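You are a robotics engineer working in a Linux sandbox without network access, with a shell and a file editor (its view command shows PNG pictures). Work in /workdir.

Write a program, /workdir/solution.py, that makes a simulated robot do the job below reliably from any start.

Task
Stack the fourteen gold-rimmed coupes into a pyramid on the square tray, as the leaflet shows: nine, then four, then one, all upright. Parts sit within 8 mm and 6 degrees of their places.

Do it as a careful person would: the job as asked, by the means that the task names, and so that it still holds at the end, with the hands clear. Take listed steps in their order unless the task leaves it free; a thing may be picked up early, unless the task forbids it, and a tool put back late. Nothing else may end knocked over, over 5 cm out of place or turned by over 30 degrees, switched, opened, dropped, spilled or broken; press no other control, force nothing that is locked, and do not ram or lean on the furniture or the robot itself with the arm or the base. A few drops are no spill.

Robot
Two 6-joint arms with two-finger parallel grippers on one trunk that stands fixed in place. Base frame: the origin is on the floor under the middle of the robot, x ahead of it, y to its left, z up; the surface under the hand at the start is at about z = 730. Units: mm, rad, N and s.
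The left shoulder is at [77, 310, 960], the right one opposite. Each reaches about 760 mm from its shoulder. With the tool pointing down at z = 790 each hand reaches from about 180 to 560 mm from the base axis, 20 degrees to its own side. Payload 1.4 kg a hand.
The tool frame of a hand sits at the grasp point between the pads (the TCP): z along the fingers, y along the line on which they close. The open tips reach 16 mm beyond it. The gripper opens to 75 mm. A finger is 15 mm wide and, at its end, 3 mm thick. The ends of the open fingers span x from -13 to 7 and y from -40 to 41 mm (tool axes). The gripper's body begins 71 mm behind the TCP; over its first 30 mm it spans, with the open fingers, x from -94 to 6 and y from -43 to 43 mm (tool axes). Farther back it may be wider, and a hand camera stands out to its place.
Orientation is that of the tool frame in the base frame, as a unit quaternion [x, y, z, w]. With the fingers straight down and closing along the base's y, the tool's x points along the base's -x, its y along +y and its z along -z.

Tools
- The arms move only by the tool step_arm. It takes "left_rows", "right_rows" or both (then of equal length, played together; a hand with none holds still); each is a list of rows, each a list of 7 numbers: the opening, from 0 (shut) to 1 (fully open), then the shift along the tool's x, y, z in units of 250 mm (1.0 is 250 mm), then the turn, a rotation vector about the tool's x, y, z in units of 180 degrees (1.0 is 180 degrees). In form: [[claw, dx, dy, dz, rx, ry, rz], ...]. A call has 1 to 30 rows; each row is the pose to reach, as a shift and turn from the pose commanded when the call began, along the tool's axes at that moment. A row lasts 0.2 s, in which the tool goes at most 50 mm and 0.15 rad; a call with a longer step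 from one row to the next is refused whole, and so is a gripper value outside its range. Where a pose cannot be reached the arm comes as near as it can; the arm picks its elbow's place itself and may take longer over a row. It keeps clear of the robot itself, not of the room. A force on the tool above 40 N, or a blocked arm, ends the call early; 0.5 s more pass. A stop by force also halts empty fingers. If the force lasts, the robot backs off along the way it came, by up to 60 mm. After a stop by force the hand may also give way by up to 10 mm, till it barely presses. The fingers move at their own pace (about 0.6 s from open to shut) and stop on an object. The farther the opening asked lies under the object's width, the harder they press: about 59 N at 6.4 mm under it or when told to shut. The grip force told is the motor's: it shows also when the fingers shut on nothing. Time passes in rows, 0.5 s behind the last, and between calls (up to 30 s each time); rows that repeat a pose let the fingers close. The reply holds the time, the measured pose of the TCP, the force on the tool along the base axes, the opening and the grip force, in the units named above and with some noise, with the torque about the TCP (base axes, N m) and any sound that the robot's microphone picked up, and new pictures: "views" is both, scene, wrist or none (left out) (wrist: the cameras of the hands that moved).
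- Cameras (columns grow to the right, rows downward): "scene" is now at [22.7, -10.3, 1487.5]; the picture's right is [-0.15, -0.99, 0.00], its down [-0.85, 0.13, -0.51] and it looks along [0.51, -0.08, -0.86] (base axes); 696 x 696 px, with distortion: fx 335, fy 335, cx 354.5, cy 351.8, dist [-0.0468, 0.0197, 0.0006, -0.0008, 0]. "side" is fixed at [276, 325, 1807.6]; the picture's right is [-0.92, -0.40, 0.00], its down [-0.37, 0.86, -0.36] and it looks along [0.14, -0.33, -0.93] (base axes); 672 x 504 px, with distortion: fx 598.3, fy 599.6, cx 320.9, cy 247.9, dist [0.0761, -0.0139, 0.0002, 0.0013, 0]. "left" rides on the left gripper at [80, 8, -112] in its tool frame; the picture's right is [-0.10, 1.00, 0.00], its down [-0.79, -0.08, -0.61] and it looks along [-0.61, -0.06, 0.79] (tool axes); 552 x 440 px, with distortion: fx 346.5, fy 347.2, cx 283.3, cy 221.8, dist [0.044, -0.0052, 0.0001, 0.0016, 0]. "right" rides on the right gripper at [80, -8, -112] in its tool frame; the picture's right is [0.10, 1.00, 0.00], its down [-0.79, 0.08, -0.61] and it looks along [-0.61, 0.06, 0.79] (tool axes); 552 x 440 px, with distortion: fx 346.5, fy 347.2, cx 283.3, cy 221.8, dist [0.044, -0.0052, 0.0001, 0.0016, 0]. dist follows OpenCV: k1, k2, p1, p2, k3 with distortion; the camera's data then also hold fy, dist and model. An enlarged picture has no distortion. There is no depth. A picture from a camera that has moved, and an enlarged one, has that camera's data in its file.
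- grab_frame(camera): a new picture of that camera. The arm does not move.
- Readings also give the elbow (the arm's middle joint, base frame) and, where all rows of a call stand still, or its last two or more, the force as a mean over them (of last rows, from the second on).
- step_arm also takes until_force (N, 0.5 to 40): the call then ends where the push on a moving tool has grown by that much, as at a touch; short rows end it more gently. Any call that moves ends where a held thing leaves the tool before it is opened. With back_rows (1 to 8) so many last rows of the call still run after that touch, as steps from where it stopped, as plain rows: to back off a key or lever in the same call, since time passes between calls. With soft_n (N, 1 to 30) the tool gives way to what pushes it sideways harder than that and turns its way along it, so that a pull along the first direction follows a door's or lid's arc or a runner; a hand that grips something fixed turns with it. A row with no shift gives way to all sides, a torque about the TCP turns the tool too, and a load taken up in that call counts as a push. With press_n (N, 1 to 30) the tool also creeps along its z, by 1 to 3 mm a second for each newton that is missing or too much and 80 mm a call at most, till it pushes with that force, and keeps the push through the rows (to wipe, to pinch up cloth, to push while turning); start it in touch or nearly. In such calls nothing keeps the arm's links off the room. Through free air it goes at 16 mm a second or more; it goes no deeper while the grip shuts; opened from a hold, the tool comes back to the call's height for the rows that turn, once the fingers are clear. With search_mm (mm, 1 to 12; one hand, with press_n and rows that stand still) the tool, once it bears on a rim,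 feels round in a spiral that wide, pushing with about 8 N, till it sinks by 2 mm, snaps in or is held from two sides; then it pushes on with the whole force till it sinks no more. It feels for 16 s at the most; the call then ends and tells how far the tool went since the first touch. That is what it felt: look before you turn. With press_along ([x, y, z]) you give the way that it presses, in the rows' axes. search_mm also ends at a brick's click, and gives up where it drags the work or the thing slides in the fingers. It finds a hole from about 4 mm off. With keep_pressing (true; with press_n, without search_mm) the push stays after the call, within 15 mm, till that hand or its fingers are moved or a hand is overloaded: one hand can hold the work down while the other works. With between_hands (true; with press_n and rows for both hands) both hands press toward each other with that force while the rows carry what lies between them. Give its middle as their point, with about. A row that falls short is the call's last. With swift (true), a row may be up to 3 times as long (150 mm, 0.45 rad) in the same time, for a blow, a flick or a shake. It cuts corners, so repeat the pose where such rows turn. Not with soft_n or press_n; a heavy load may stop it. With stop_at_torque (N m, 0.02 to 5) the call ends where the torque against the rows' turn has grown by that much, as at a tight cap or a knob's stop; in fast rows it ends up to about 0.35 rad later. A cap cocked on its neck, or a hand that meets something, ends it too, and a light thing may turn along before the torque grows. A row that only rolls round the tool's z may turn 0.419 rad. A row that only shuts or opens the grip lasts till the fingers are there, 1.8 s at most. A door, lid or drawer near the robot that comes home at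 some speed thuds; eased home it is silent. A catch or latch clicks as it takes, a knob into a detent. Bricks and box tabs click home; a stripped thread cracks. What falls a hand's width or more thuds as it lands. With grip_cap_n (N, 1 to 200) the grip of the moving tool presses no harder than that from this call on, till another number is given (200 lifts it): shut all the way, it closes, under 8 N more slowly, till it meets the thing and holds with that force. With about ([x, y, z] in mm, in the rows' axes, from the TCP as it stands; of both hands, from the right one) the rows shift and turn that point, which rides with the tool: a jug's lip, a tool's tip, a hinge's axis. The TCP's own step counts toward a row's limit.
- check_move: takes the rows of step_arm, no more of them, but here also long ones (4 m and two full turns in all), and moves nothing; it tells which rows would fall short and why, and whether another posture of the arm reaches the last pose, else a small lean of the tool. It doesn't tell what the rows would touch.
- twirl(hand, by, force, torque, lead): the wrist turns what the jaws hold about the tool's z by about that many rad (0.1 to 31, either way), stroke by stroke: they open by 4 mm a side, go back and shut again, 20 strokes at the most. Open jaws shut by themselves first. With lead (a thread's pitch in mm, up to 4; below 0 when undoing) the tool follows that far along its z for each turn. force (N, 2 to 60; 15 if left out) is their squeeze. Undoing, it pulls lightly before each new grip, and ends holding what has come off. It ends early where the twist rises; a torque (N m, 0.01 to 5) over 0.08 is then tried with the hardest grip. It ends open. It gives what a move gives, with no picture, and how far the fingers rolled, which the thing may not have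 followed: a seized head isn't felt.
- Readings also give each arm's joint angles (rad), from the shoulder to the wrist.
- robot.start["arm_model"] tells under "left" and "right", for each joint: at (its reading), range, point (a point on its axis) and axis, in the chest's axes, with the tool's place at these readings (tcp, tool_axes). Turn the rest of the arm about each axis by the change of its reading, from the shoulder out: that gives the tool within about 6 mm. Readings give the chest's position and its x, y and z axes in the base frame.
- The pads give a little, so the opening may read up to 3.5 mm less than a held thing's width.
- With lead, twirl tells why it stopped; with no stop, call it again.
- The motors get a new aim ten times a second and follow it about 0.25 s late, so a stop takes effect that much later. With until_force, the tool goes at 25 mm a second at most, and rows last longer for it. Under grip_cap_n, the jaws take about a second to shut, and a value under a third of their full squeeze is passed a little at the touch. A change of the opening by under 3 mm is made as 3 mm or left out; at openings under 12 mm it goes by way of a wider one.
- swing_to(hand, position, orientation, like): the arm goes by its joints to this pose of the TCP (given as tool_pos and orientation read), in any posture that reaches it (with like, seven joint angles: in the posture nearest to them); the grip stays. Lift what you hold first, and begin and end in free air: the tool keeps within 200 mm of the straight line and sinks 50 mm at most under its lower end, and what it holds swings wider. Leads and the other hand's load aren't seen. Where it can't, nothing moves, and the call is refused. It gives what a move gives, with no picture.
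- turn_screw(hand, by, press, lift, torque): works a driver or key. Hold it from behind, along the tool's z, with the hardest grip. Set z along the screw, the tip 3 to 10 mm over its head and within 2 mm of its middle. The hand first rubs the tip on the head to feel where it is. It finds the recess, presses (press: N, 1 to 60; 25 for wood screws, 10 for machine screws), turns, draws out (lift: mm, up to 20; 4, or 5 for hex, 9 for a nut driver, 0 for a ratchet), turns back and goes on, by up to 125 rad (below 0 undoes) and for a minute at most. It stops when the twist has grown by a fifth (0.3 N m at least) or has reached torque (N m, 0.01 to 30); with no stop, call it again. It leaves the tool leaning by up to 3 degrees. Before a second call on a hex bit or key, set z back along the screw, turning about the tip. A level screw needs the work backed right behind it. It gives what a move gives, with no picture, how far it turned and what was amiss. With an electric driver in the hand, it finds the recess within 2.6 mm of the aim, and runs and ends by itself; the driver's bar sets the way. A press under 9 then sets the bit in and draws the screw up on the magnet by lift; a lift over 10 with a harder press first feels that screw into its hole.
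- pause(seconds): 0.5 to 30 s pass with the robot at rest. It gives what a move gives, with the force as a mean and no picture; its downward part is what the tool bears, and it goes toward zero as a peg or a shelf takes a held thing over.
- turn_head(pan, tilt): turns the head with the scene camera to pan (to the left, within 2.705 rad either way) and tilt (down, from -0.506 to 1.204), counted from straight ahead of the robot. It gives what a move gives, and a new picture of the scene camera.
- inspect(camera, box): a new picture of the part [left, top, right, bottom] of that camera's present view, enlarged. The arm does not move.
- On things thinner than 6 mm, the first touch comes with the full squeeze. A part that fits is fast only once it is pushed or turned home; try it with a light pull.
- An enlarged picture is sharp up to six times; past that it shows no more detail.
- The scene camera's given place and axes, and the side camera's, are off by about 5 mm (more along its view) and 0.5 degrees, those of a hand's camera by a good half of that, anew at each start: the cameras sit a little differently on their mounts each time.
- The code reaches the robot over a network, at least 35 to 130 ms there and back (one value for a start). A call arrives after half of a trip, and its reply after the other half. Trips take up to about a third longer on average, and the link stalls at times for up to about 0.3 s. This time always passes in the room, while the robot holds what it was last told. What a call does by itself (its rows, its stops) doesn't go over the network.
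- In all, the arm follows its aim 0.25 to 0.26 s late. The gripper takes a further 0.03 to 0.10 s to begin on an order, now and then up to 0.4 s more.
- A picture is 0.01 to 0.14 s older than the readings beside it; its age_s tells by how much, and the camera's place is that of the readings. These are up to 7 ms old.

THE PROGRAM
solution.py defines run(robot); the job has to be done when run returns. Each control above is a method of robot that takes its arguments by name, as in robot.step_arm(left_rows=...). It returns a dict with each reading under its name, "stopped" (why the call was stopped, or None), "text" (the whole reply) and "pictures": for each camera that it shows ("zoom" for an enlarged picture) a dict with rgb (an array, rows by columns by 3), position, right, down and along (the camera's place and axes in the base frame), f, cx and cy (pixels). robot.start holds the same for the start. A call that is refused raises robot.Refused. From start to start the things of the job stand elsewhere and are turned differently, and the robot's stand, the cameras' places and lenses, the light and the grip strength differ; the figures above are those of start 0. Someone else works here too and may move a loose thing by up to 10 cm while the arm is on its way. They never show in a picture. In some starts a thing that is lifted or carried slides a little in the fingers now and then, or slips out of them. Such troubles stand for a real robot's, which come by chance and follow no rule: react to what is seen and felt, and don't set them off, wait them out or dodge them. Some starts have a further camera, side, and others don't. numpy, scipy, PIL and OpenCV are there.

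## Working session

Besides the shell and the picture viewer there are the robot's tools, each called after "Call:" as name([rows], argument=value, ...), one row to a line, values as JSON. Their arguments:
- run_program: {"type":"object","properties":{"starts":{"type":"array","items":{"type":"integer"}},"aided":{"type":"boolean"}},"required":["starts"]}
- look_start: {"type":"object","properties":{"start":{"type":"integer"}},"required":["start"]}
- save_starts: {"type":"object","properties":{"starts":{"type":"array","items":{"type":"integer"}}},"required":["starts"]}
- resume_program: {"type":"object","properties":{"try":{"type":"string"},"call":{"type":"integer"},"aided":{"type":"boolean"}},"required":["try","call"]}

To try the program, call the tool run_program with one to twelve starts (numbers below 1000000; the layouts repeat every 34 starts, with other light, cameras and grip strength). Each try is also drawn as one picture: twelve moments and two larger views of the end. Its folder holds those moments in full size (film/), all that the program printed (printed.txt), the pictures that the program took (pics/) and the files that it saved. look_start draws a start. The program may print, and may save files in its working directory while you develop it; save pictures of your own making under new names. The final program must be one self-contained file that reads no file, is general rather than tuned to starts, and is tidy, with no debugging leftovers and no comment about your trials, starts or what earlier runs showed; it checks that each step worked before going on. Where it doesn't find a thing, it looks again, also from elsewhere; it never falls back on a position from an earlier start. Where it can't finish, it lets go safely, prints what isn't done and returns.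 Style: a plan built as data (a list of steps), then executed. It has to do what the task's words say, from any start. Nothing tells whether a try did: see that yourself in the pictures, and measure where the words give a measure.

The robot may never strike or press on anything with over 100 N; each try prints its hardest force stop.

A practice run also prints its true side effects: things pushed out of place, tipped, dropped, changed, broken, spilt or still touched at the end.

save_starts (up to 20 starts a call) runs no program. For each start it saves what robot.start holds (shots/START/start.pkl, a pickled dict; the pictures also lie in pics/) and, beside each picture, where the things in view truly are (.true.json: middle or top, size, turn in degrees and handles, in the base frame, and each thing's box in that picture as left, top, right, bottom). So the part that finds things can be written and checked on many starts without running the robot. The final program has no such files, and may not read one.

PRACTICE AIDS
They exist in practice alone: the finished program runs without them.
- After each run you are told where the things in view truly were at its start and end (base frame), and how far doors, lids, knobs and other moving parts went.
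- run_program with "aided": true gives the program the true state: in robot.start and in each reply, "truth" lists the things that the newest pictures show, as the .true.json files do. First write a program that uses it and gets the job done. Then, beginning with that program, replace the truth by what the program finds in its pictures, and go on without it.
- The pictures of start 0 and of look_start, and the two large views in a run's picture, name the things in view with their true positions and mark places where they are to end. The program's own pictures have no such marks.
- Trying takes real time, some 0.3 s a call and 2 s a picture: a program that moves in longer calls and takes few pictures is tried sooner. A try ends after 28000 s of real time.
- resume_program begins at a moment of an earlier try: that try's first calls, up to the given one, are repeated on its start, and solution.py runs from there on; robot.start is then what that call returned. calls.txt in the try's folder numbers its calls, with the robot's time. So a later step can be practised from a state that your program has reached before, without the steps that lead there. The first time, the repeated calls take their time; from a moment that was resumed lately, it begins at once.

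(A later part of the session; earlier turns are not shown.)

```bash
            old, new = (np.r_[(spots.mean(axis=0) + s - self.centre) / self.focal, 1] for s in (0, shift))
            swing = turn(np.cross(new, old) / norm(new) / norm(old))
            trials.append((score.max(), camera @ pose((0, 0, 0), swing)))
        return [camera for _, camera in sorted(trials, key=lambda trial: -trial[0])[:count]]


# ---------------------------------------------------------------- the table, seen from the head

class Table:
    """Where the tray and the coupes are."""

    LOW, HIGH = np.array([120.0, -660.0]), np.array([820.0, 660.0])

    def __init__(self, robot):
        self.robot = robot
        self.head = None
        self.level = np.eye(4)
        self.tray = None
        self.loose = []
        self.placed = {}

    def zoom(self, low, high, heights):
        """An enlarged picture of a box of space."""
        corners = lattice((low[0], high[0]), (low[1], high[1]), heights).reshape(-1, 3)
        spots = np.clip(self.head.pixels(self.head.local(corners)), 0, self.head.size - 1)
        box = [*np.floor(spots.min(axis=0)), *np.ceil(spots.max(axis=0))]
        reply = self.robot.inspect(camera="scene", box=[int(edge) for edge in box])
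        return View(reply["pictures"]["zoom"], self.level)

    def find_tray(self):
        """Search the whole picture for nine rings in a square; their pose, or None."""
        view = View(self.robot.grab_frame(camera="scene")["pictures"]["scene"], self.level)
        cell, trials = 2.0, []
        for z in range(695, 776, 20):
            rings, grid = view.circle_map(RING, z, self.LOW, self.HIGH, cell)
            for yaw in np.radians(np.arange(-45, 45, 1.5)):
                steps = np.rint(RING_CENTRES @ turn(yaw * UP).T / cell).astype(int)
                score = sum(np.roll(rings, (-i, -j), axis=(0, 1)) for i, j, _ in steps)
                trials.append((score.max(), upright(grid.reshape(-1, 3)[score.argmax()], yaw)))
        guess = max(trials, key=lambda trial: trial[0])[1]
        view = self.zoom(guess[:2, 3] - 125, guess[:2, 3] + 125, guess[2:3, 3])
        fit = view.fit(lambda x: view.local(apply(nudged(guess, x), TRAY_RINGS)),
                       [20, 20, 30, 0.03, 0.03, 0.05], reach=14)
        note('tray', fit.share, fit.x)
        return nudged(guess, fit.x) if fit.share > 0.5 else None

    def face(self, pan, tilt):
        """Turn the head, find the tray and take its floor as level."""
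        self.head = View(self.robot.turn_head(pan=pan, tilt=tilt)["pictures"]["scene"])
        self.level = np.eye(4)
        seen = self.find_tray()
        if seen is None:
            raise Trouble("the tray is not in sight")
        self.tray = upright(seen[:3, 3], bearing(seen[:, 0]))
        self.level = self.tray @ inv(seen)

    def rim_level(self, layer):
        """The height of a layer's rims; layer None is the bare table."""
        return self.tray[2, 3] + RIM_HEIGHT + (-TRAY_FLOOR if layer is None else layer * COUPE_HEIGHT)

    def spot(self, place, pitch=PLACE_PITCH):
        """Where the middle of the rim belongs."""
        flat = apply(self.tray, np.array([place.back, place.left, 0]) * pitch)
        return np.r_[flat[:2], self.rim_level(place.layer)]

    @staticmethod
    def coupes_in(view, z, low, high):
        """The standing coupes that a view shows with their rims at about this height."""
        score, grid = view.circle_map(RIM, z, low - 45, high + 45, 1.0)
        peaks = (score == cv2.dilate(score, np.ones((21, 21)))) & (score > 0.2)
        found = []
        for centre in grid[peaks][np.argsort(-score[peaks])[:25]]:
            guess = pose(centre)
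            fit = view.fit(lambda x: view.local(apply(nudged(guess, x), RIM_POINTS)),
                           [5, 5, 5, 0.1, 0.1, 1e-4], reach=4)
            if fit.hits > 0.55 * len(RIM_POINTS) and abs(fit.x[2]) < 15:
                found.append(Coupe(centre + fit.x[:3], norm(fit.x[3:5])))
        return found

    def on_level(self, coupe, z):
        """The coupe moved along its line of sight to the height at which it must stand."""
        eye = (self.level @ self.head.pose)[:3, 3]
        return coupe._replace(rim=eye + (coupe.rim - eye) * (z - eye[2]) / (coupe.rim[2] - eye[2]))

    def add(self, coupe, layer):
        on_tray = np.abs(apply(inv(self.tray), coupe.rim)[:2]).max() < 100
        if abs(coupe.rim[2] - self.rim_level(layer if on_tray else None)) < 6:
            coupe = self.on_level(coupe, self.rim_level(layer if on_tray else None))
        if any(norm(coupe.rim - rim) < 30 for rim in self.rims()):
            return
        place = min(PLACES, key=lambda place: norm(self.spot(place) - coupe.rim))
        if norm(self.spot(place) - coupe.rim) < 25:
            self.placed[place] = coupe
        else:
            self.loose.append(coupe)

    def scan(self, low, high):
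        z = self.rim_level(None)
        for coupe in self.coupes_in(self.zoom(low - 40, high + 40, (z,)), z, low, high):
            self.add(coupe, 0)

    def survey(self):
        """Look anew at the tray, at what stands on it and at the loose coupes."""
        for _ in range(2):
            low, high = self.tray[:2, 3] - 115, self.tray[:2, 3] + 115
            view = self.zoom(low, high, (self.tray[2, 3], self.rim_level(1) + 30))
            fit = view.fit(lambda x: view.local(apply(nudged(self.tray, x), TRAY_RINGS)),
                           [5, 5, 1e-3, 1e-6, 1e-6, 0.03], reach=5)
            if fit.share > 0.45:
                self.tray = nudged(self.tray, fit.x)
                break
            seen = self.find_tray()
            if seen is None:
                raise Trouble("the tray is not in sight")
            self.tray = upright([*seen[:2, 3], self.tray[2, 3]], bearing(seen[:, 0]))
        before = np.array([coupe.rim[:2] for coupe in self.loose]).reshape(-1, 2)
        self.loose, self.placed = [], {}
        for layer in range(3):
            for coupe in self.coupes_in(view, self.rim_level(layer), low, high):
                self.add(coupe, layer)
        for side in (1, -1):
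            group = before[side * (before[:, 1] - self.tray[1, 3]) > 0]
            if len(group):
                self.scan(group.min(axis=0) - 20, group.max(axis=0) + 20)
        tile = (self.HIGH - self.LOW) / (2, 3)
        for index in itertools.product(range(2), range(3)):
            if len(self.rims()) < len(PLACES):
                self.scan(self.LOW + tile * index, self.LOW + tile * index + tile)
        note('survey', round(fit.share, 2), fit.x[:2], 'loose', len(self.loose), 'placed',
             [(*(c.rim - self.spot(p))[:2].round(1).tolist(), round(float(np.degrees(c.tilt)), 1)) for p in PLACES if (c := self.placed.get(p))])

    def rims(self):
        return [coupe.rim for coupe in [*self.loose, *self.placed.values()]]

    def others(self, rim):
        return [other for other in self.rims() if norm(other - rim) > 30]

    def forget(self, rim):
        self.loose = [coupe for coupe in self.loose if norm(coupe.rim - rim) > 30]
        self.placed = {place: coupe for place, coupe in self.placed.items() if norm(coupe.rim - rim) > 30}

    def marks(self):
        """All gold circles on the table."""
        return np.concatenate([apply(self.tray, TRAY_RINGS)] + [RIM_POINTS + rim for rim in self.rims()])


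# ---------------------------------------------------------------- an arm and its camera

class Arm:
    """One arm. Its true pose is its reading plus an error that its camera keeps measuring."""

    # Spread of the error's parts: joint zeros, shoulder place, camera seat, sag, and a local rest.
    ERROR_SPREAD = np.r_[0.02, 0.02, 0.02, 0.04, 0.04, 0.08, 12, 12, 12, 4, 4, 4, 0.01, 0.01, 0.01,
                         0.01, 0.01, 0.01, 0.9, 0.9, 0.9, 0.005, 0.005, 0.005]

    def __init__(self, robot, side):
        self.robot, self.side = robot, side
        start = robot.start
        model = start["arm_model"][side]
        chest = pose(start["chest position"], np.array(start["chest axes"]).T)
        self.moving = [k for k, (low, high) in enumerate(model["range"]) if high > low]
        self.zero, self.limits, points, axes = (np.array(model[name], float)[self.moving]
                                                for name in ("at", "range", "point", "axis"))
        self.points = apply(chest, points)
        self.axes = axes @ chest[:3, :3].T / norm(axes, axis=1, keepdims=True)
        self.home = chest @ pose(model["tcp"], Rotation.from_matrix(np.array(model["tool_axes"]).T).as_matrix())
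        self.shoulder = self.points[0]
        self.error = np.zeros(len(self.ERROR_SPREAD))
        self.error_cov = np.diag(self.ERROR_SPREAD ** 2)
        self.read(start)
        self.command = self.last_look = self.reading
        self.opening = 1.0
        self.camera = inv(self.reading) @ View(start["pictures"][side]).pose
        self.fingers = np.eye(4)
        self.held = None
        self.view = None

    def read(self, reply):
        axes = Rotation.from_quat(reply[self.side + "_orientation"]).as_matrix()
        self.reading = pose(reply[self.side + "_tool_pos"], axes)
        self.angles = np.array(reply[self.side + "_joint angles"])[self.moving]
        self.width = reply[self.side + "_grip_width"]

    def forward(self, angles):
        """The tool's pose at these joint angles, and how each joint moves it."""
        frame, points, axes = np.eye(4), [], []
        for point, axis, angle in zip(self.points, self.axes, angles - self.zero):
            points.append(apply(frame, point))
            axes.append(frame[:3, :3] @ axis)
            spin = turn(axis * angle)
            frame = frame @ pose(point - spin @ point, spin)
        tool = frame @ self.home
        return tool, np.hstack([np.cross(axes, tool[:3, 3] - points), axes]).T

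    def solve(self, tool, margin=0.0):
        """Joint angles for a tool pose, kept off their limits, and whether they reach it."""
        angles = self.zero
        scale = np.array([1, 1, 1, 200, 200, 200])
        for _ in range(40):
            reached, effect = self.forward(angles)
            miss, effect = offset(tool, reached) * scale, effect * scale[:, None]
            if norm(miss) < 0.3:
                return angles, np.linalg.svd(effect)[1][-1] > 300 * margin
            step = np.linalg.solve(effect.T @ effect + 50 * np.eye(len(angles)), effect.T @ miss)
            angles = np.clip(angles + step / max(1, np.abs(step).max() / 0.5),
                             self.limits[:, 0] + margin, self.limits[:, 1] - margin)
        return angles, False

    def error_terms(self, angles):
        tool, effect = self.forward(angles)
        sag = (effect * effect[2] / 300)[:, 1:4]
        return np.hstack([effect, np.eye(6, 3), np.kron(np.eye(2), tool[:3, :3]), sag, np.eye(6)])

    def tool(self):
        return nudged(self.reading, self.error_terms(self.angles) @ self.error)

    def hand(self):
        """Where the fingers truly are."""
        return self.tool() @ self.fingers

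    def reading_for(self, hand):
        """What the tool reads when the fingers truly are at this pose."""
        tool = hand @ inv(self.fingers)
        return nudged(tool, -self.error_terms(self.solve(tool)[0]) @ self.error)

    def reaches(self, hand):
        return self.solve(self.reading_for(hand), margin=0.06)[1]

    def play(self, commands, look=False, **options):
        """Send poses as rows; with look, take a picture at the end."""
        for first in range(0, len(commands), 30):
            part = commands[first:first + 30]
            steps = [offset(inv(self.command) @ command, np.eye(4)) for command in part]
            rows = [[self.opening, *(step[:3] / 250).tolist(), *(step[3:] / np.pi).tolist()] for step in steps]
            if look and first + 30 >= len(commands):
                options["views"] = "wrist"
            reply = self.robot.step_arm(**{self.side + "_rows": rows}, **options)
            self.read(reply)
            lag = offset(part[-1], self.reading)
            astray = reply["stopped"] or norm(lag[:3]) > 20 or norm(lag[3:]) > 0.1
            self.command = self.reading if astray else part[-1]
            if astray:
                raise Trouble(f"the {self.side} arm stopped: {reply['stopped'] or 'it fell short'}")
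        if look:
            self.take(reply["pictures"][self.side])

    def take(self, picture):
        """Keep a picture of the hand camera, with the hand itself masked out."""
        self.view = View(picture)
        blade = np.vstack([[6, 58, -71], FINGER, [-90, 37.9, -71]]) - [0, (OPEN_WIDTH - self.width) / 2, 0]
        body = np.array([[-94, -60, -71], [-94, 60, -71], [6, 60, -80], [6, -60, -80]])
        for outline in (blade, blade * [1, -1, 1], body):
            spots = self.view.pixels(apply(inv(self.camera) @ self.fingers, outline))
            cv2.fillPoly(self.view.clear, [np.rint(spots).astype(np.int32)], 0)

    def glide(self, commands, pace, look):
        """Go through commanded poses, easing in and out of each, at pace mm a row."""
        rows = []
        for start, end in zip([self.command] + commands, commands):
            change = offset(end, start)
            need = max(norm(change[:3]) / pace, norm(change[3:]) / 0.12)
            for count in itertools.count(1):
                speeds = np.minimum(np.minimum(np.arange(count), np.arange(count)[::-1]) + 1, 3) / 3
                if speeds.sum() >= need:
                    break
            rows += [nudged(start, change * part) for part in np.cumsum(speeds) / speeds.sum()]
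        self.play(rows + rows[-1:] * look, look)

    def travel(self, hands, pace, look=False):
        self.glide([self.reading_for(hand) for hand in hands], pace, look)

    def close_in(self, hand, pace=8.0):
        """Move by what is truly missing to this pose, whatever the joints lag, and look."""
        self.glide([nudged(self.command, offset(hand, self.hand()))], pace, True)

    def grip(self, opening):
        self.opening = opening
        self.play([self.command] * 2, grip_cap_n=GRIP_FORCE)

    def locate(self, marks):
        """Measure the hand's pose on the gold circles in its last picture."""
        moved = offset(self.reading, self.last_look)
        self.last_look = self.reading
        keep = np.ones(len(self.error))
        keep[-6:] = 0.85 * np.exp(-norm(moved[:3]) / 80)
        self.error *= keep
        self.error_cov = self.error_cov * np.outer(keep, keep) + np.diag((1 - keep ** 2) * self.ERROR_SPREAD ** 2)
        terms, tool = self.error_terms(self.angles), self.tool()
        doubt = terms @ self.error_cov @ terms.T
        spread = 4 * np.sqrt(np.diag(doubt))
        local = apply(inv(tool @ self.camera), marks[:, 0])
        marks = marks[(local[:, 2] > 0.55 * norm(local, axis=1)) & (np.abs(norm(local, axis=1) - 260) < 200)]
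        if len(marks) < 25:
            return False

        def model(x):
            return apply(inv(nudged(tool, x) @ self.camera), marks)

        fits = [self.view.fit(model, spread, reach=7)]
        if fits[0].share < 0.6:
            fits += [self.view.fit(model, spread, 8, offset(camera @ inv(self.camera), tool))
                     for camera in self.view.likely_poses(tool @ self.camera, marks, 6)]
        fit = max(fits, key=lambda fit: fit.hits * np.all(np.abs(fit.x) < 1.5 * spread))
        note('   locate', len(fits), fit.hits, round(fit.share, 2), fit.x[:3], np.degrees(fit.x[3:]), view=self.view, local=model(fit.x))
        if fit.hits < 25 or fit.share < 0.45 or np.any(np.abs(fit.x) > 1.5 * spread):
            return False
        gain = self.error_cov @ terms.T @ inv(doubt + fit.cov)
        self.error += gain @ fit.x
        self.error_cov -= gain @ terms @ self.error_cov
        return True

    def find_fingers(self, views):
        """Find where the open fingers lie before the camera, from pictures with varied backgrounds."""
        mean = np.mean([np.log(view.rgb.mean(axis=2) + 10) for view in views], axis=0)
        slope = slopes(cv2.GaussianBlur(mean, (0, 0), 1.2))
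        slope /= cv2.GaussianBlur(cv2.dilate(norm(slope, axis=2), np.ones((7, 7))), (0, 0), 2)[..., None] + 0.03
        seat = inv(self.camera)
        outward = normals(views[0].pixels(apply(seat, FINGER_EDGES)))
        shift = np.zeros(3)
        for steps in (np.arange(-14, 14.1, 1.0), np.arange(-1.5, 1.6, 0.25)):
            trials = shift + lattice(steps, steps, steps).reshape(-1, 3)
            spots = views[0].pixels(apply(seat, FINGER_EDGES[:, 0] + trials[:, None]))
            score = np.einsum("knj,nj->k", sample(slope, spots), outward) / len(outward)
            shift = trials[score.argmax()]
        note('fingers', self.side, shift, score.max())
        if score.max() < 0.55:
            raise Trouble(f"the {self.side} camera does not show its fingers clearly")
        self.fingers = pose(shift)

    def sight_rim(self, expected):
        """The pose, in the fingers' frame, of a rim that the last picture shows near this one."""
        seat = inv(self.camera) @ self.fingers

        def model(x):
            return apply(seat @ expected @ nudged(np.eye(4), x), RIM_POINTS)

        spread = [6, 6, 6, 0.15, 0.15, 1e-4]
        fits = [self.view.fit(model, spread, reach=7)]
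        if fits[0].share < 0.75:
            fits += [self.view.fit(model, spread, 9, [ahead, 0, rise, 0, pitch, 0])
                     for ahead, rise, pitch in itertools.product((-6, 0, 6), (-12, -6, 0, 6), (-0.25, 0, 0.25))]
        fit = max(fits, key=lambda fit: fit.hits)
        note('   rim', len(fits), fit.hits, round(fit.share, 2), fit.x[:3], np.degrees(fit.x[3:5]), view=self.view, local=model(fit.x))
        if fit.hits < 0.4 * len(RIM_POINTS) or fit.share < 0.55:
            return None
        return expected @ nudged(np.eye(4), fit.x)

    def holds_bowl(self):
        return abs(self.width - (2 * BOWL_RADIUS - 1)) < 4.5

    def rest_pose(self):
        heading = 0.8 * np.sign(self.shoulder[1])
        return grip_pose(self.shoulder + 200 * toward(heading) + 60 * UP, heading, 0.35)


# ---------------------------------------------------------------- the job

class Job:
    def __init__(self, robot):
        self.robot = robot
        self.table = Table(robot)
        self.arms = {side: Arm(robot, side) for side in ("left", "right")}

    # -- planning

    def front_of(self, arm, point):
        """The point, drawn toward the shoulder until it lies no farther back than the tray's rows."""
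        beyond = point[0] - (self.table.tray[0, 3] + 60)
        ray = (point - arm.shoulder) * [1, 1, 0]
        return point - ray * beyond / ray[0] if beyond > 25 else point

    def route(self, arm, start, end, rims, room):
        """The shortest level way for a coupe that keeps room from all others, or None."""
        centres = np.array([rim[:2] for rim in rims]).reshape(-1, 2)
        ring = np.array([toward(a)[:2] for a in np.arange(12) * np.pi / 6]) * (room + 4)
        nodes = np.vstack([start[:2], end[:2], self.front_of(arm, start)[:2], (centres[:, None] + ring).reshape(-1, 2)])
        legs = nodes[None] - nodes[:, None]
        length = norm(legs, axis=-1) + 1e-6
        free = np.ones(length.shape, bool)
        for centre in centres:
            part = np.clip(np.einsum("ijk,ik->ij", legs, centre - nodes) / length ** 2, 0, 1)
            least = min(room, norm(centre - start[:2]) - 1, norm(centre - end[:2]) - 1)
            free &= norm(nodes[:, None] + part[..., None] * legs - centre, axis=-1) > least
        behind = nodes[:, 0] > self.table.tray[0, 3] + 85
        ray = (start - arm.shoulder)[:2]
        along_arm = np.abs(legs @ ray) > 0.9 * length * norm(ray)
        free &= along_arm | ~(behind[:, None] | behind[None])
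        outside = (nodes[:, 0] < min(start[0], end[0], self.table.tray[0, 3] - 110) - 10)
        free &= ~(outside[:, None] | outside[None])
        cost, previous = dijkstra((length + 40) * free, indices=0, return_predecessors=True)
        if not np.isfinite(cost[1]):
            return None
        way = [1]
        while way[-1] != 0:
            way.append(previous[way[-1]])
        return nodes[way[::-1]]

    def headings(self, arm, rim, lean, rims):
        """The reachable heading at which the hand has most room round a bowl, and that room."""
        straight = bearing(rim - arm.shoulder)
        options = []
        for swing in np.radians(np.arange(-60, 61, 3)):
            room = clearance(grip_pose(rim, straight + swing, lean), rims)
            options.append((min(room, 14) - 5 * abs(swing), straight + swing, room))
        if not arm.reaches(grip_pose(rim + HOVER * UP, straight, lean)):
            return None, 0
        for _, heading, room in sorted(options, reverse=True)[:14]:
            if all(arm.reaches(grip_pose(rim + rise * UP, heading, lean)) for rise in (HOVER, -5)):
                return heading, room
        return None, 0

    def way_in(self, arm, rim, place, heading, rims):
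        """The rim's way from where it stands to just above and short of its place, and its cost."""
        table, spot = self.table, self.table.spot(place)
        low = max(rim[2] + 15, table.rim_level(None) + CARRY)
        if place.layer == 0:
            last = [np.r_[(spot - 8 * toward(heading))[:2], low]]
            gates = last
        else:
            last = [spot + 16 * UP]
            side = np.sign(arm.shoulder[1])
            gates = [apply(table.tray, np.array([back, side * left, 0]))
                     for left, back in itertools.product((160, 220), (0, -50, 50, -100))]
            gates = [gate for gate in gates if all(norm((gate - other)[:2]) > 75 for other in rims)][:1]
            if not gates or norm((gates[0] - rim)[:2]) < 60:
                gates = [self.front_of(arm, rim)]
        for room, penalty in ((76, 0), (66, 150)):
            flat = self.route(arm, rim, gates[0], rims, room)
            if flat is not None:
                way = [np.r_[point, low] for point in flat]
                break
        else:
            high, penalty = max(table.rim_level(1) + 16, low), 1000
            way = [np.r_[rim[:2], low]] + [np.r_[point[:2], high] for point in (rim, self.front_of(arm, rim), gates[0])]
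        way += [np.r_[way[-1][:2], last[0][2]]] + last
        way = way[:1] + [b for a, b in zip(way, way[1:]) if norm(b - a) > 1]
        return way, penalty + norm(np.diff(way, axis=0), axis=1).sum()

    def choose(self, place):
        """Pick the arm, the coupe, the hand's lean and the way for filling a place."""
        table, spot = self.table, self.table.spot(place)
        sides = [np.sign(apply(inv(table.tray), coupe.rim)[1]) for coupe in table.loose]
        open_places = [other for other in PLACES if other not in table.placed]
        side = np.sign(place.left)
        if side == 0:
            left, right = (self.arms[name].shoulder for name in ("left", "right"))
            middle = sorted((other for other in open_places if other.left == 0),
                            key=lambda other: norm(table.spot(other) - left) ** 4 - norm(table.spot(other) - right) ** 4 + other.layer * 1e10)
            spare = sides.count(1) - sum(other.left > 0 for other in open_places)
            side = 1 if middle.index(place) < spare else -1
        for name in ("left", "right")[::int(side)]:
            arm, options = self.arms[name], []
            ends = {lean: self.headings(arm, spot, lean, table.others(spot)) for lean in np.radians([25, 30, 35, 40, 44])}
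            for coupe, its_side in zip(table.loose, sides):
                if its_side != np.sign(arm.shoulder[1]) and norm(coupe.rim[:2] - table.tray[:2, 3]) > 140:
                    continue
                rims = table.others(coupe.rim)
                for lean, (end_heading, end_room) in ends.items():
                    if end_room < 1:
                        continue
                    heading, room = self.headings(arm, coupe.rim, lean, rims)
                    if room < 1:
                        continue
                    way, cost = self.way_in(arm, coupe.rim, place, end_heading, rims)
                    if all(arm.reaches(grip_pose(point, h, lean)) for point, h in zip(way, self.sweep(way, heading, end_heading))):
                        cost += 1000 * lean + 40 * max(0, 10 - room) + 100 * max(0, 3.5 - end_room)
                        options.append((cost, Transfer(arm, coupe.rim, lean, heading, end_heading, way)))
                        if end_room > 3:
                            break
            if options:
                best = min(options, key=lambda option: option[0])[1]
                note('CHOSE', place.name, name, best.rim, np.degrees([best.lean, best.heading, best.end_heading]), ends[best.lean][1], np.array(best.route).round().tolist())
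                return best
        raise Trouble("no coupe can be brought there")

    @staticmethod
    def sweep(way, first, last):
        """Headings that turn evenly along a way."""
        run = np.r_[0, np.cumsum(norm(np.diff(way, axis=0), axis=1))]
        return first + (last - first) * (run + 1e-6) / (run[-1] + 1e-6)

    # -- handling one coupe

    def pick(self, transfer):
        arm, rim, table = transfer.arm, transfer.rim, self.table

        def above(point, rise):
            return grip_pose(point + rise * UP, transfer.heading, transfer.lean)

        front = self.front_of(arm, rim)
        arm.travel([above(front, HOVER + 25), above(rim, HOVER)], 42, look=True)
        for rise, next_rise, slack in ((HOVER, 26, 99), (26, 0, 2.0), (0, None, 1.3)):
            for attempt in range(6):
                if not arm.locate(table.marks()):
                    raise Trouble("things are not where they were")
                seen = arm.sight_rim(inv(arm.hand()) @ upright(rim, transfer.heading))
                if seen is None or norm((arm.hand() @ seen)[:3, 3] - rim) > 8:
                    raise Trouble("the coupe is not where it was")
                here = (arm.hand() @ seen)[:3, 3]
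                miss = offset(above(here, rise), arm.hand())
                note('  pick', rise, turn(-transfer.heading * UP) @ miss[:3], np.degrees(miss[3:]), here - rim)
                if attempt == 5 or (norm(miss[:2]) < slack and abs(miss[2]) < 2 * slack):
                    break
                arm.close_in(above(here, rise))
            if next_rise is not None:
                arm.close_in(above(here, next_rise))
        arm.grip(0.0)
        note('  width', arm.width)
        if not arm.holds_bowl():
            raise Trouble("the fingers did not close on the bowl")
        arm.held = seen
        table.forget(rim)

    def watch_held(self, arm):
        """Measure the hand and the coupe in it; the coupe's true pose."""
        seen = arm.sight_rim(arm.held) if arm.holds_bowl() else None
        if seen is None:
            raise Trouble("the coupe has left the fingers")
        arm.held = seen
        arm.locate(self.table.marks())
        return arm.hand() @ arm.held

    def carry(self, transfer):
        arm, way = transfer.arm, transfer.route
        headings = self.sweep(way, transfer.heading, transfer.end_heading)
        for index, (point, heading) in enumerate(zip(way, headings)):
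            arm.travel([upright(point, heading) @ inv(arm.held)], 26 if index else 12, look=True)
            coupe = self.watch_held(arm)
            note('  carry', coupe[:3, 3] - point, np.degrees(tilt_of(coupe)), 'held', arm.held[:3, 3], arm.width)

    def lower(self, arm, spot, heading):
        for rise, back, slack in ((10, 2.5, 1.8), (3.5, 0.5, 1.0), (-1.0, 0, 2.5)):
            goal = upright(spot + rise * UP - back * toward(heading), heading)
            for attempt in range(6):
                arm.close_in(goal @ inv(arm.held), pace=5)
                coupe = self.watch_held(arm)
                miss = offset(coupe, goal)
                note('  lower', rise, turn(-heading * UP) @ miss[:3], np.degrees(turn(-heading * UP) @ miss[3:]), 'held', arm.held[:3, 3], 'lag', offset(arm.reading, arm.command)[:3])
                if norm(miss[:2]) < slack and miss[2] < (1.5 if rise < 0 else 3):
                    break

    def let_go(self, arm):
        arm.grip(1.0)
        arm.held = None
        hand = arm.hand()
        back = -toward(bearing(-hand[:3, 0]))
        arm.glide([shifted(arm.command, 14 * UP + 3 * back), shifted(arm.command, HOVER * UP + 6 * back)], 14, False)
        hand = arm.hand()
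        point = self.front_of(arm, hand[:3, 3])
        ray = (point - arm.shoulder) * [1, 1, 0]
        point = point - ray / norm(ray) * np.clip(norm(ray) - 260, 0, 110)
        arm.travel([pose(point + 10 * UP, hand[:3, :3]), arm.rest_pose()], 42)

    # -- steps

    def clear_view(self):
        for arm in self.arms.values():
            hand, rest = arm.hand(), arm.rest_pose()
            arm.travel([shifted(hand, max(0, rest[2, 3] - 20 - hand[2, 3]) * UP), rest], 42)

    def map_table(self):
        self.table.face(-0.1, 1.0)
        self.table.survey()

    def calibrate(self, side):
        """Show a hand's camera the tray from a few poses, to learn the arm's error and its fingers."""
        arm, table = self.arms[side], self.table
        centre = table.tray[:3, 3]
        straight = bearing(centre - arm.shoulder)
        outward = np.sign(arm.shoulder[1])
        span = norm((centre - arm.shoulder)[:2])
        top = max(rim[2] for rim in table.rims())
        views, located = [], 0
        for swing, reach, rise, lean in ((0, span - 190, 110, 0.25), (0, span - 110, 80, 0.5), (0, span - 40, 80, 0.7),
                                         (0.3, 330, 70, 0.55), (0.6, 330, 70, 0.45), (0.5, 260, 70, 0.3)):
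            heading = straight + outward * swing
            point = np.r_[(arm.shoulder + reach * toward(heading))[:2], top + rise]
            arm.travel([grip_pose(point, heading - outward * swing / 3, lean)], 42, look=True)
            located += arm.locate(table.marks())
            views.append(arm.view)
        arm.travel([arm.rest_pose()], 42)
        if located < 3:
            raise Trouble(f"the {side} camera did not find the gold circles")
        arm.find_fingers(views)

    def fill(self, place):
        for _ in range(4):
            if place in self.table.placed:
                return
            transfer = self.choose(place)
            try:
                self.pick(transfer)
                self.carry(transfer)
                self.lower(transfer.arm, self.table.spot(place), transfer.end_heading)
            except Trouble as trouble:
                print(f"{place.name}: {trouble}")
                note('TROUBLE', trouble)
                self.robot.grab_frame(camera=transfer.arm.side)
                self.robot.grab_frame(camera='scene')
                if transfer.arm.held is not None and transfer.arm.holds_bowl():
                    raise
            self.let_go(transfer.arm)
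            self.table.survey()
        raise Trouble("no luck")


def build_plan():
    return ([("clear_view",), ("map_table",), ("calibrate", "left"), ("calibrate", "right")]
            + [("fill", place) for place in PLACES])


def run(robot):
    job = Job(robot)
    for action, *details in build_plan():
        try:
            getattr(job, action)(*details)
        except Trouble as trouble:
            print("not done:", action, details, trouble)
            return
E
cat > dev/wrap.py <<'E'


# ======== development recorder
import pickle as _pk, time as _tm, traceback as _tb
np.set_printoptions(precision=2, suppress=True, linewidth=250)
_LOG = None; _N = [0, 0.0]
def note(*a, **k):
    print(f'[{_N[0]} {_N[1]:.0f}s]', *[round(float(x), 2) if isinstance(x, (float, np.floating)) else x for x in a], file=_LOG, flush=True)
class _Rec:
    def __init__(s, robot):
        s._r = robot; s.start = robot.start; s.Refused = robot.Refused; s.calls = [('start', {}, s._strip(robot.start))]
    def _strip(s, r):
        r = dict(r); r['pictures'] = {c: {k: v for k, v in p.items() if k != 'rgb'} for c, p in (r.get('pictures') or {}).items()}
        return r
    def __getattr__(s, name):
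        def f(**k):
            try: r = getattr(s._r, name)(**k)
            except s.Refused as e:
                note('REFUSED', name, e); s.calls.append((name, k, str(e))); raise
            s.calls.append((name, k, s._strip(r))); _N[0] += 1; _N[1] = r.get('clock', _N[1])
            odd = [l for l in r['text'].split('\n') if not l.startswith(('clock', 'left_', 'right_', 'chest', 'head', 'left joints', 'right joints')) and 'times; it has' not in l and l.strip()]
            if odd: note('TEXT', name, odd)
            return r
        return f
_run = run
def run(robot):
    global _LOG
    _LOG = open('log.txt', 'w'); rec = _Rec(robot); t = _tm.time()
    try:
        _run(rec)
    finally:
        _pk.dump(rec.calls, open('calls.pkl', 'wb')); print('real', round(_tm.time() - t), 'cpu', round(_tm.process_time()))
E
cat > dev/build.sh <<'E'
cd /workdir; cat dev/src.py dev/wrap.py > solution.py; python3 -c "import ast;ast.parse(open('solution.py').read())"
E
sh dev/build.sh; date
```

```text
/dev/vda        252G  1.8G   80G   3% /
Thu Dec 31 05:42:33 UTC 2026
```

Call:
run_program(starts=[0], aided=true)

```text
start 0: the program ran to its end; ended at 352 s after 195 calls; force stops 0; side effects: none; picture: runs/006_start0/film.png
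truly, at the start (base frame, mm): square drip tray middle [465.0, -46.0, 737.0], turned -88.0 degrees; gold-rimmed coupe middle [293.0, 128.0, 774.0], turned -92.0 degrees; gold-rimmed coupe middle [396.0, 140.0, 774.0], turned -91.0 degrees; gold-rimmed coupe middle [497.0, 139.0, 774.0], turned -96.0 degrees; gold-rimmed coupe middle [354.0, 275.0, 774.0], turned -94.0 degrees; gold-rimmed coupe middle [440.0, 227.0, 774.0], turned -81.0 degrees; gold-rimmed coupe middle [577.0, 242.0, 774.0], turned -106.0 degrees; gold-rimmed coupe middle [484.0, 340.0, 774.0], turned -73.0 degrees; gold-rimmed coupe middle [312.0, -219.0, 774.0], turned -93.0 degrees; gold-rimmed coupe middle [401.0, -242.0, 774.0], turned -86.0 degrees; gold-rimmed coupe middle [501.0, -244.0, 774.0], turned -60.0 degrees; gold-rimmed coupe middle [336.0, -338.0, 774.0], turned -114.0 degrees; gold-rimmed coupe middle [441.0, -345.0, 774.0], turned -119.0 degrees; gold-rimmed coupe middle [642.0, -258.0, 774.0], turned -98.0 degrees; gold-rimmed coupe middle [392.0, -483.0, 774.0], turned -105.0 degrees; riser tube middle [520.0, -690.0, 825.0], turned -90.0 degrees
truly, at the end (base frame, mm): square drip tray middle [465.0, -46.0, 737.0], turned -88.0 degrees; gold-rimmed coupe middle [463.0, 20.0, 779.0], turned -94.0 degrees; gold-rimmed coupe middle [468.0, -48.0, 779.0], turned -78.0 degrees; gold-rimmed coupe middle [528.0, 20.0, 779.0], turned -140.0 degrees; gold-rimmed coupe middle [393.0, 17.0, 779.0], turned -137.0 degrees; gold-rimmed coupe middle [401.0, -49.0, 779.0], turned -93.0 degrees; gold-rimmed coupe middle [577.0, 242.0, 774.0], turned -106.0 degrees; gold-rimmed coupe middle [484.0, 340.0, 774.0], turned -73.0 degrees; gold-rimmed coupe middle [472.0, -111.0, 779.0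], turned -64.0 degrees; gold-rimmed coupe middle [534.0, -110.0, 779.0], turned -26.0 degrees; gold-rimmed coupe middle [532.0, -43.0, 779.0], turned -42.0 degrees; gold-rimmed coupe middle [403.0, -115.0, 779.0], turned -55.0 degrees; gold-rimmed coupe middle [441.0, -345.0, 774.0], turned -119.0 degrees; gold-rimmed coupe middle [642.0, -258.0, 774.0], turned -98.0 degrees; gold-rimmed coupe middle [392.0, -483.0, 774.0], turned -105.0 degrees
not done: fill [Place(name='front row, right', layer=0, back=-1, left=-1)] the right arm stopped: it fell short
real 310 cpu 22
```

```bash
cd /workdir; L=runs/006_start0/log.txt; head -72 $L | tr -s ' ' | cut -c1-170 | grep -v ' locate 1' ; echo ...; grep -E "TROUBLE|TEXT|survey" $L | tail -4| cut -c1-300; tail -8 $L | tr -s ' '| cut -c1-200
```

```text
[4 7s] TEXT grab_frame ['taken']
[5 7s] tray 1.0 [ 1.75 -0.37 -4.25 0. 0.01 0.02]
[11 7s] survey 1.0 [0.13 0.05] loose 14 placed []
[18 25s] fingers left [-0.25 -2.25 -4. ] 0.8
[19 29s] locate 7 588 0.98 [-11.64 -4.47 0.31] [-2.82 -0.9 4.84]
[25 42s] fingers right [-4.75 -1.75 7. ] 0.78
[25 42s] CHOSE back row, middle right [ 491.6 -240.81 812.25] [25. 7.77 29.28] 78.32 [[492.0, -241.0, 840.0], [514.0, -45.0, 840.0]]
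[26 46s] rim 1 72 1.0 [-0.46 -0.02 0.36] [-0.21 0.57]
[26 46s] pick 50.0 [-1.3 2.3 -3.44] [0.38 0.53 0.61] [-0.45 -0.08 0.36]
[27 48s] rim 1 69 0.96 [-0.27 0.02 0.14] [-0.18 0.45]
[27 48s] pick 26 [ 0.86 -1.71 0.24] [-0.16 -0.25 -0.11] [-0.27 -0.01 0.14]
[28 50s] rim 1 70 0.97 [-0.26 -0.09 0.09] [-0.09 0.18]
[28 50s] pick 0 [-0.1 -1.52 -0.87] [-0.09 0.11 -0.37] [-0.24 -0.13 0.09]
[29 51s] rim 1 70 0.97 [-0.19 -0.11 0.06] [-0.03 0.19]
[29 51s] pick 0 [ 0.39 -1.47 0.96] [-0.08 -0.08 -0.36] [-0.17 -0.14 0.06]
[30 52s] rim 1 70 0.97 [-0.23 -0.08 0.08] [-0.09 0.19]
[30 52s] pick 0 [ 0.55 -0.41 1.83] [-0.13 0. -0.07] [-0.21 -0.11 0.08]
[31 54s] width 60.4
[32 56s] rim 1 49 0.96 [0.74 0.19 0.8 ] [ 0.26 -0.07]
[32 56s] carry [-2.91 -1.24 -6.81] 0.93 held [-5.28 -0.2 -4.84] 60.4
[33 59s] rim 1 47 0.94 [-0.04 -0.04 -0.02] [ 0.11 -0.03]
[33 59s] carry [-0.64 -3.1 -1.98] 0.41 held [-5.24 -0.25 -4.84] 60.4
[34 61s] rim 1 46 0.94 [-1.45 -0.04 -0.15] [ 0.37 -0.98]
[34 61s] lower 10 [-3.59 -0.94 -0.31] [ 0.12 -0.47 -0.13] held [-3.86 -0.28 -5.32] lag [-2.05 -3.1 -0.44]
[35 62s] rim 1 46 0.94 [-0.33 -0.04 0.18] [0.02 0.14]
[35 62s] lower 10 [ 1.99 1.01 -0.15] [ 0.12 -0.38 0.17] held [-3.63 -0.32 -5.62] lag [-0.49 -1.33 -0.66]
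[36 64s] rim 1 46 0.94 [ 0.26 0.04 -0.15] [ 0.02 -0.08]
[36 64s] lower 10 [ 1.23 1.08 -0.6 ] [ 0.15 -0.18 0.17] held [-3.81 -0.29 -5.38] lag [ 0.19 0.45 -0.61]
[37 65s] rim 1 46 0.94 [ 0.01 -0.05 0.01] [-0.07 -0.01]
[37 65s] lower 3.5 [-0.97 0.97 3.26] [0.11 0.02 0.18] held [-3.82 -0.33 -5.38] lag [-1. -0.37 1.88]
[38 66s] rim 1 46 0.94 [ 0.1 -0.03 -0.03] [-0.04 -0.08]
[38 66s] lower 3.5 [-0.18 0.76 -0.22] [ 0.03 -0.11 0.17] held [-3.9 -0.36 -5.32] lag [-1.43 0.21 1.64]
[39 68s] rim 1 45 0.92 [-0.14 -0.07 0.13] [0.04 0.16]
[39 68s] lower -1.0 [-0.28 0.57 1.34] [0.08 0.11 0.13] held [-3.83 -0.43 -5.5 ] lag [-1.68 0.04 2.82]
[45 76s] survey 0.98 [0. 0.03] loose 13 placed [(0.5, 1.1, 0.1)]
[45 76s] CHOSE back row, left left [484.46 141.54 812.25] [ 25. -20.51 -69.96] 15.06 [[484.0, 142.0, 840.0], [515.0, 33.0, 840.0]]
[46 80s] rim 1 69 0.96 [-0.38 0.1 0.35] [-0.2 0.68]
[46 80s] pick 50.0 [-0.82 -3.83 -5.5 ] [-0.13 0.35 -0.37] [-0.32 0.22 0.35]
[47 82s] rim 1 65 0.9 [-0.06 0.03 0. ] [-0.11 0.22]
[47 82s] pick 26 [1.44 1.07 1.39] [-0.26 0. 0.17] [-0.05 0.05 0. ]
[48 85s] rim 1 65 0.9 [ 0.13 -0.1 -0.16] [ 0.05 -0.18]
[48 85s] pick 0 [-0.9 1.86 -1.95] [ 0.06 -0. 0.25] [ 0.09 -0.14 -0.16]
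[49 86s] rim 1 68 0.94 [ 0.1 -0.13 -0.19] [ 0.12 -0.29]
[49 86s] pick 0 [-0.05 1.6 0.53] [-0. -0.18 0.23] [ 0.05 -0.16 -0.19]
...
[138 245s] survey 0.69 [0.07 0.11] loose 8 placed [(0.5, 1.0, 0.1), (-1.3, -3.5, 0.2), (-0.3, 0.5, 0.1), (3.4, -1.4, 0.3), (0.8, -0.1, 0.2), (4.6, 3.1, 0.5)]
[157 279s] survey 0.6 [0.02 0.03] loose 7 placed [(0.4, 1.0, 0.1), (-1.3, -3.5, 0.2), (-0.3, 0.5, 0.1), (3.4, -1.4, 0.2), (0.8, -0.1, 0.2), (4.6, 3.0, 0.3), (3.6, -0.1, 0.0)]
[177 317s] survey 0.52 [ 0.07 -0.  ] loose 6 placed [(0.5, 1.0, 0.1), (-1.3, -3.5, 0.2), (-0.3, 0.5, 0.1), (3.4, -1.4, 0.3), (0.8, -0.1, 0.1), (4.6, 3.0, 0.4), (3.6, -0.1, 0.0), (-2.0, -1.0, 0.2)]
[195 352s] TEXT step_arm ["right hand out of reach, approached as far as the arm can: row 11 (row 11: the arm would meet the robot's body; short by 7.0 mm and 0.035 rad)"]
[190 343s] lower -1.0 [-0.16 0.3 2.59] [ 0.46 0.72 -0.03] held [-2.57 -0.02 -6.24] lag [-1.16 -0.31 5.22]
[191 344s] rim 1 42 0.88 [0.38 0.3 0.07] [0.05 1.65]
[191 344s] locate 7 460 0.6 [0.03 0.05 0.46] [-0.02 -0.03 0.03]
[191 344s] lower -1.0 [1.34 0.85 2.65] [ 0.33 1.23 -0.05] held [-2.95 0.28 -6.14] lag [-0.89 0.63 7.4 ]
[192 346s] rim 1 42 0.89 [-1.2 -0.27 0.89] [-0.46 3.15]
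[192 346s] locate 7 449 0.57 [-0.27 0.75 0.06] [-0.03 0.09 0.12]
[192 346s] lower -1.0 [1.59 0.9 3.39] [-0.47 2.47 0.3 ] held [-2.31 -0.01 -7.48] lag [ 0.4 2.72 10.05]
[195 352s] TEXT step_arm ["right hand out of reach, approached as far as the arm can: row 11 (row 11: the arm would meet the robot's body; short by 7.0 mm and 0.035 rad)"]
```

```bash
cd /workdir; L=runs/006_start0/log.txt; grep -E "lower|survey|CHOSE" $L | sed -n '10,52p' | tr -s ' ' | sed 's/held//; s/\[ /[/g' | cut -c1-130; P=runs/006_start0/pics; ls $P | grep png | tail -42 | tr '\n' ' '
```

```text
[45 76s] CHOSE back row, left left [484.46 141.54 812.25] [25. -20.51 -69.96] 15.06 [[484.0, 142.0, 840.0], [515.0, 33.0, 840.0]]
[55 97s] lower 10 [-0.74 -0.86 1.32] [-0.16 0.25 -0.22]  [-3.46 0.46 -4.48] lag [-0.73 3.31 1.63]
[56 98s] lower 3.5 [0.71 -0.38 -1.3 ] [0.23 -0.06 -0.3 ]  [-3.22 0.43 -4.75] lag [-0.5 2.3 0.35]
[57 100s] lower -1.0 [1.1 -0.69 1.37] [-0.07 -0.47 0.09]  [-3.63 0.39 -4.3 ] lag [-0.46 2.18 2.14]
[63 108s] survey 0.96 [-0.11 -0.03] loose 12 placed [(0.5, 1.1, 0.2), (0.1, -2.0, 0.0)]
[63 108s] CHOSE back row, right right [391.29 -240.07 812.25] [25. 10.2 70.44] 14.0 [[391.0, -240.0, 840.0], [521.0, -116.0, 840.0
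[70 126s] lower 10 [-0.63 -0.59 1.83] [-0.02 0.12 0.27]  [-4.85 -0.18 -3.58] lag [-0.79 -1.81 1.58]
[71 128s] lower 3.5 [-0.94 -0.92 -0.81] [-0.09 -0.04 0.26]  [-5.12 -0.32 -3.21] lag [-0.3 -3.29 1.21]
[72 129s] lower 3.5 [0.84 0.03 -0.79] [0.05 -0.25 0.26]  [-5.24 -0.26 -3.12] lag [-0.33 -2.49 0.3 ]
[73 130s] lower -1.0 [0.36 0.22 0.83] [0.03 -0.06 -0.3 ]  [-5.15 -0.34 -3.15] lag [-0.22 -2.34 1.4 ]
[79 139s] survey 0.94 [0.1 0.01] loose 11 placed [(0.5, 1.1, 0.1), (0.1, -2.0, 0.0), (-0.1, 0.6, 0.1)]
[79 139s] CHOSE middle row, middle left [384.03 141.33 812.25] [25. -26.14 -14.19] 13.93 [[384.0, 141.0, 840.0], [446.0, -42.0, 84
[87 158s] lower 10 [-3.83 -1.92 1.99] [-0.32 0.13 -0.05]  [-4.53 0.02 -4.44] lag [-1.68 0.78 1.78]
[88 159s] lower 10 [-0.55 -1.9 -1.48] [-0.35 0.13 0.04]  [-4.38 0.02 -4.62] lag [-1.98 -0.46 0.18]
[89 161s] lower 10 [0.46 0.25 -0.59] [-0.29 0.43 0.03]  [-4.38 0.18 -4.78] lag [-1.71 -0.61 -0.3 ]
[90 162s] lower 3.5 [-2.37 1.38 2.59] [0.08 0.19 0.2 ]  [-2.87 0.14 -5.84] lag [-2.19 0.69 1.82]
[91 164s] lower 3.5 [0.79 0.61 -0.61] [0.14 -0.2 0.15]  [-2.98 0.16 -5.72] lag [-1.96 0.33 1.31]
[92 165s] lower -1.0 [1.15 -0.1 1.75] [-0.04 -0.34 -0.26]  [-2.96 0.15 -5.75] lag [-0.31 0.46 2.89]
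[93 166s] lower -1.0 [2.18 -0.16 1.34] [0.05 -0.45 -0.31]  [-3.4 0.12 -5.23] lag [1.22 -0.14 4.54]
[99 174s] survey 0.84 [0.01 0.02] loose 10 placed [(0.5, 1.1, 0.2), (0.1, -2.0, 0.1), (-0.1, 0.6, 0.0), (3.6, -0.9, 0.4)]
[99 174s] CHOSE middle row, left left [281.29 128.88 812.25] [25. -37.78 -41.4 ] 2.44 [[281.0, 129.0, 840.0], [445.0, 28.0, 840.0]
[106 193s] lower 10 [-0.75 3.06 -1.21] [-0.76 -0.11 0.26]  [10.95 0.82 6.75] lag [-1.19 1.37 0.2 ]
[107 194s] lower 10 [1.41 0.08 -0.01] [0.77 0.13 -0.15]  [10.95 0.85 6.8 ] lag [-0.22 0.51 0.12]
[108 196s] lower 3.5 [-0.88 -1.3 1.78] [-0.01 0.11 -0.35]  [10.94 0.81 6.71] lag [-0.9 1.42 1.78]
[109 197s] lower 3.5 [1.11 -1.21 0.82] [0.06 -0.39 -0.14]  [10.93 0.82 6.65] lag [-0.63 0.08 2.64]
[110 198s] lower 3.5 [-0.5 -0.69 -1.81] [-0.21 0.3 0.1 ]  [10.94 0.8 6.88] lag [-1.38 0.27 1.21]
[111 199s] lower -1.0 [-0.33 0.04 1.39] [-0.01 0.27 0.12]  [10.99 0.84 6.74] lag [-1.51 0.22 2.27]
[117 208s] survey 0.76 [0.01 -0.03] loose 9 placed [(0.5, 1.1, 0.2), (-1.4, -3.4, 0.2), (-0.1, 0.6, 0.0), (2.8, -1.4, 0.5), (0.8, 
[117 208s] CHOSE middle row, right right [302.6 -217.63 812.25] [25. 18.69 46.39] 1.14 [[303.0, -218.0, 840.0], [451.0, -117.0, 84
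[124 225s] lower 10 [-2.12 0.48 1.79] [-0.07 0.37 -0.01]  [-2.85 -0.13 -3.34] lag [-2.78 -3.12 -0.47]
[125 226s] lower 10 [0.21 0.37 0.03] [0.09 0.1 0.02]  [-2.74 -0.1 -3.49] lag [-2.81 -2.45 -0.58]
[126 228s] lower 3.5 [-0.25 -0.56 0.37] [-0.05 0.18 -0.01]  [-2.29 -0.21 -4.14] lag [-2.13 -2.29 -0.65]
[127 230s] lower -1.0 [-1.05 -0.7 2.61] [0.64 0.62 -0.01]  [-1.4 0.02 -5.53] lag [-1.35 -2.64 1.22]
[128 231s] lower -1.0 [-0.7 -0.19 2.86] [0.14 0.94 -0.12]  [-1.3 -0.03 -5.77] lag [-1.55 -2.88 3.82]
[129 232s] lower -1.0 [-0.51 0.19 3.94] [-0.88 2.18 -0.01]  [-0.48 -0.23 -7.09] lag [-1.18 -1.88 6.65]
[130 234s] lower -1.0 [1.8 -0.05 3.01] [-0.53 1.34 0.16]  [-1.01 -0.11 -6.46] lag [-0.26 -1.46 9.97]
[131 235s] lower -1.0 [3.7 0.06 2.64] [-0.62 1.45 -0.04]  [-1.8 -0.06 -5.6 ] lag [1.85 -0.03 13.02]
[132 237s] lower -1.0 [1.73 -1.27 2.63] [0.21 0.92 0.1 ]  [-1.15 -0.04 -6.79] lag [4.7 0.85 15.02]
[138 245s] survey 0.69 [0.07 0.11] loose 8 placed [(0.5, 1.0, 0.1), (-1.3, -3.5, 0.2), (-0.3, 0.5, 0.1), (3.4, -1.4, 0.3), (0.8, -
[138 245s] CHOSE front row, middle left [427.18 228.18 812.25] [25. -11.11 -22.75] 14.03 [[427.0, 228.0, 840.0], [372.0, 23.0, 840
[146 264s] lower 10 [-2.93 -0.12 -1.27] [0.05 0.52 0.06]  [-3.75 0.05 -3.74] lag [-1.7 3.17 0.01]
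[147 265s] lower 10 [-0.14 -1.49 -0.23] [0.05 -0.18 0.04]  [-3.37 0.19 -4.28] lag [-1.09 2.31 -0.35]
[148 267s] lower 3.5 [-0.26 -2.01 0.94] [-0.04 -0.49 0.02]  [-3.91 0.04 -3.56] lag [-2.52 1.57 0.62]
173_left.png 174_left.png 175_left.png 176_left.png 177_left.png 179_left.png 180_left.png 181_left.png 182_left.png 186_zoom.png 187_zoom.png 188_zoom.png 190_left.png 191_left.png 192_left.png 194_left.png 195_left.png 197_left.png 198_left.png 199_left.png 200_left.png 201_left.png 202_left.png 203_left.png 204_left.png 209_zoom.png 210_zoom.png 211_zoom.png 212_right.png 213_right.png 214_right.png 217_right.png 218_right.png 219_right.png 220_right.png 221_right.png 222_right.png 223_right.png 224_right.png 225_right.png 226_right.png 227_right.png 
```

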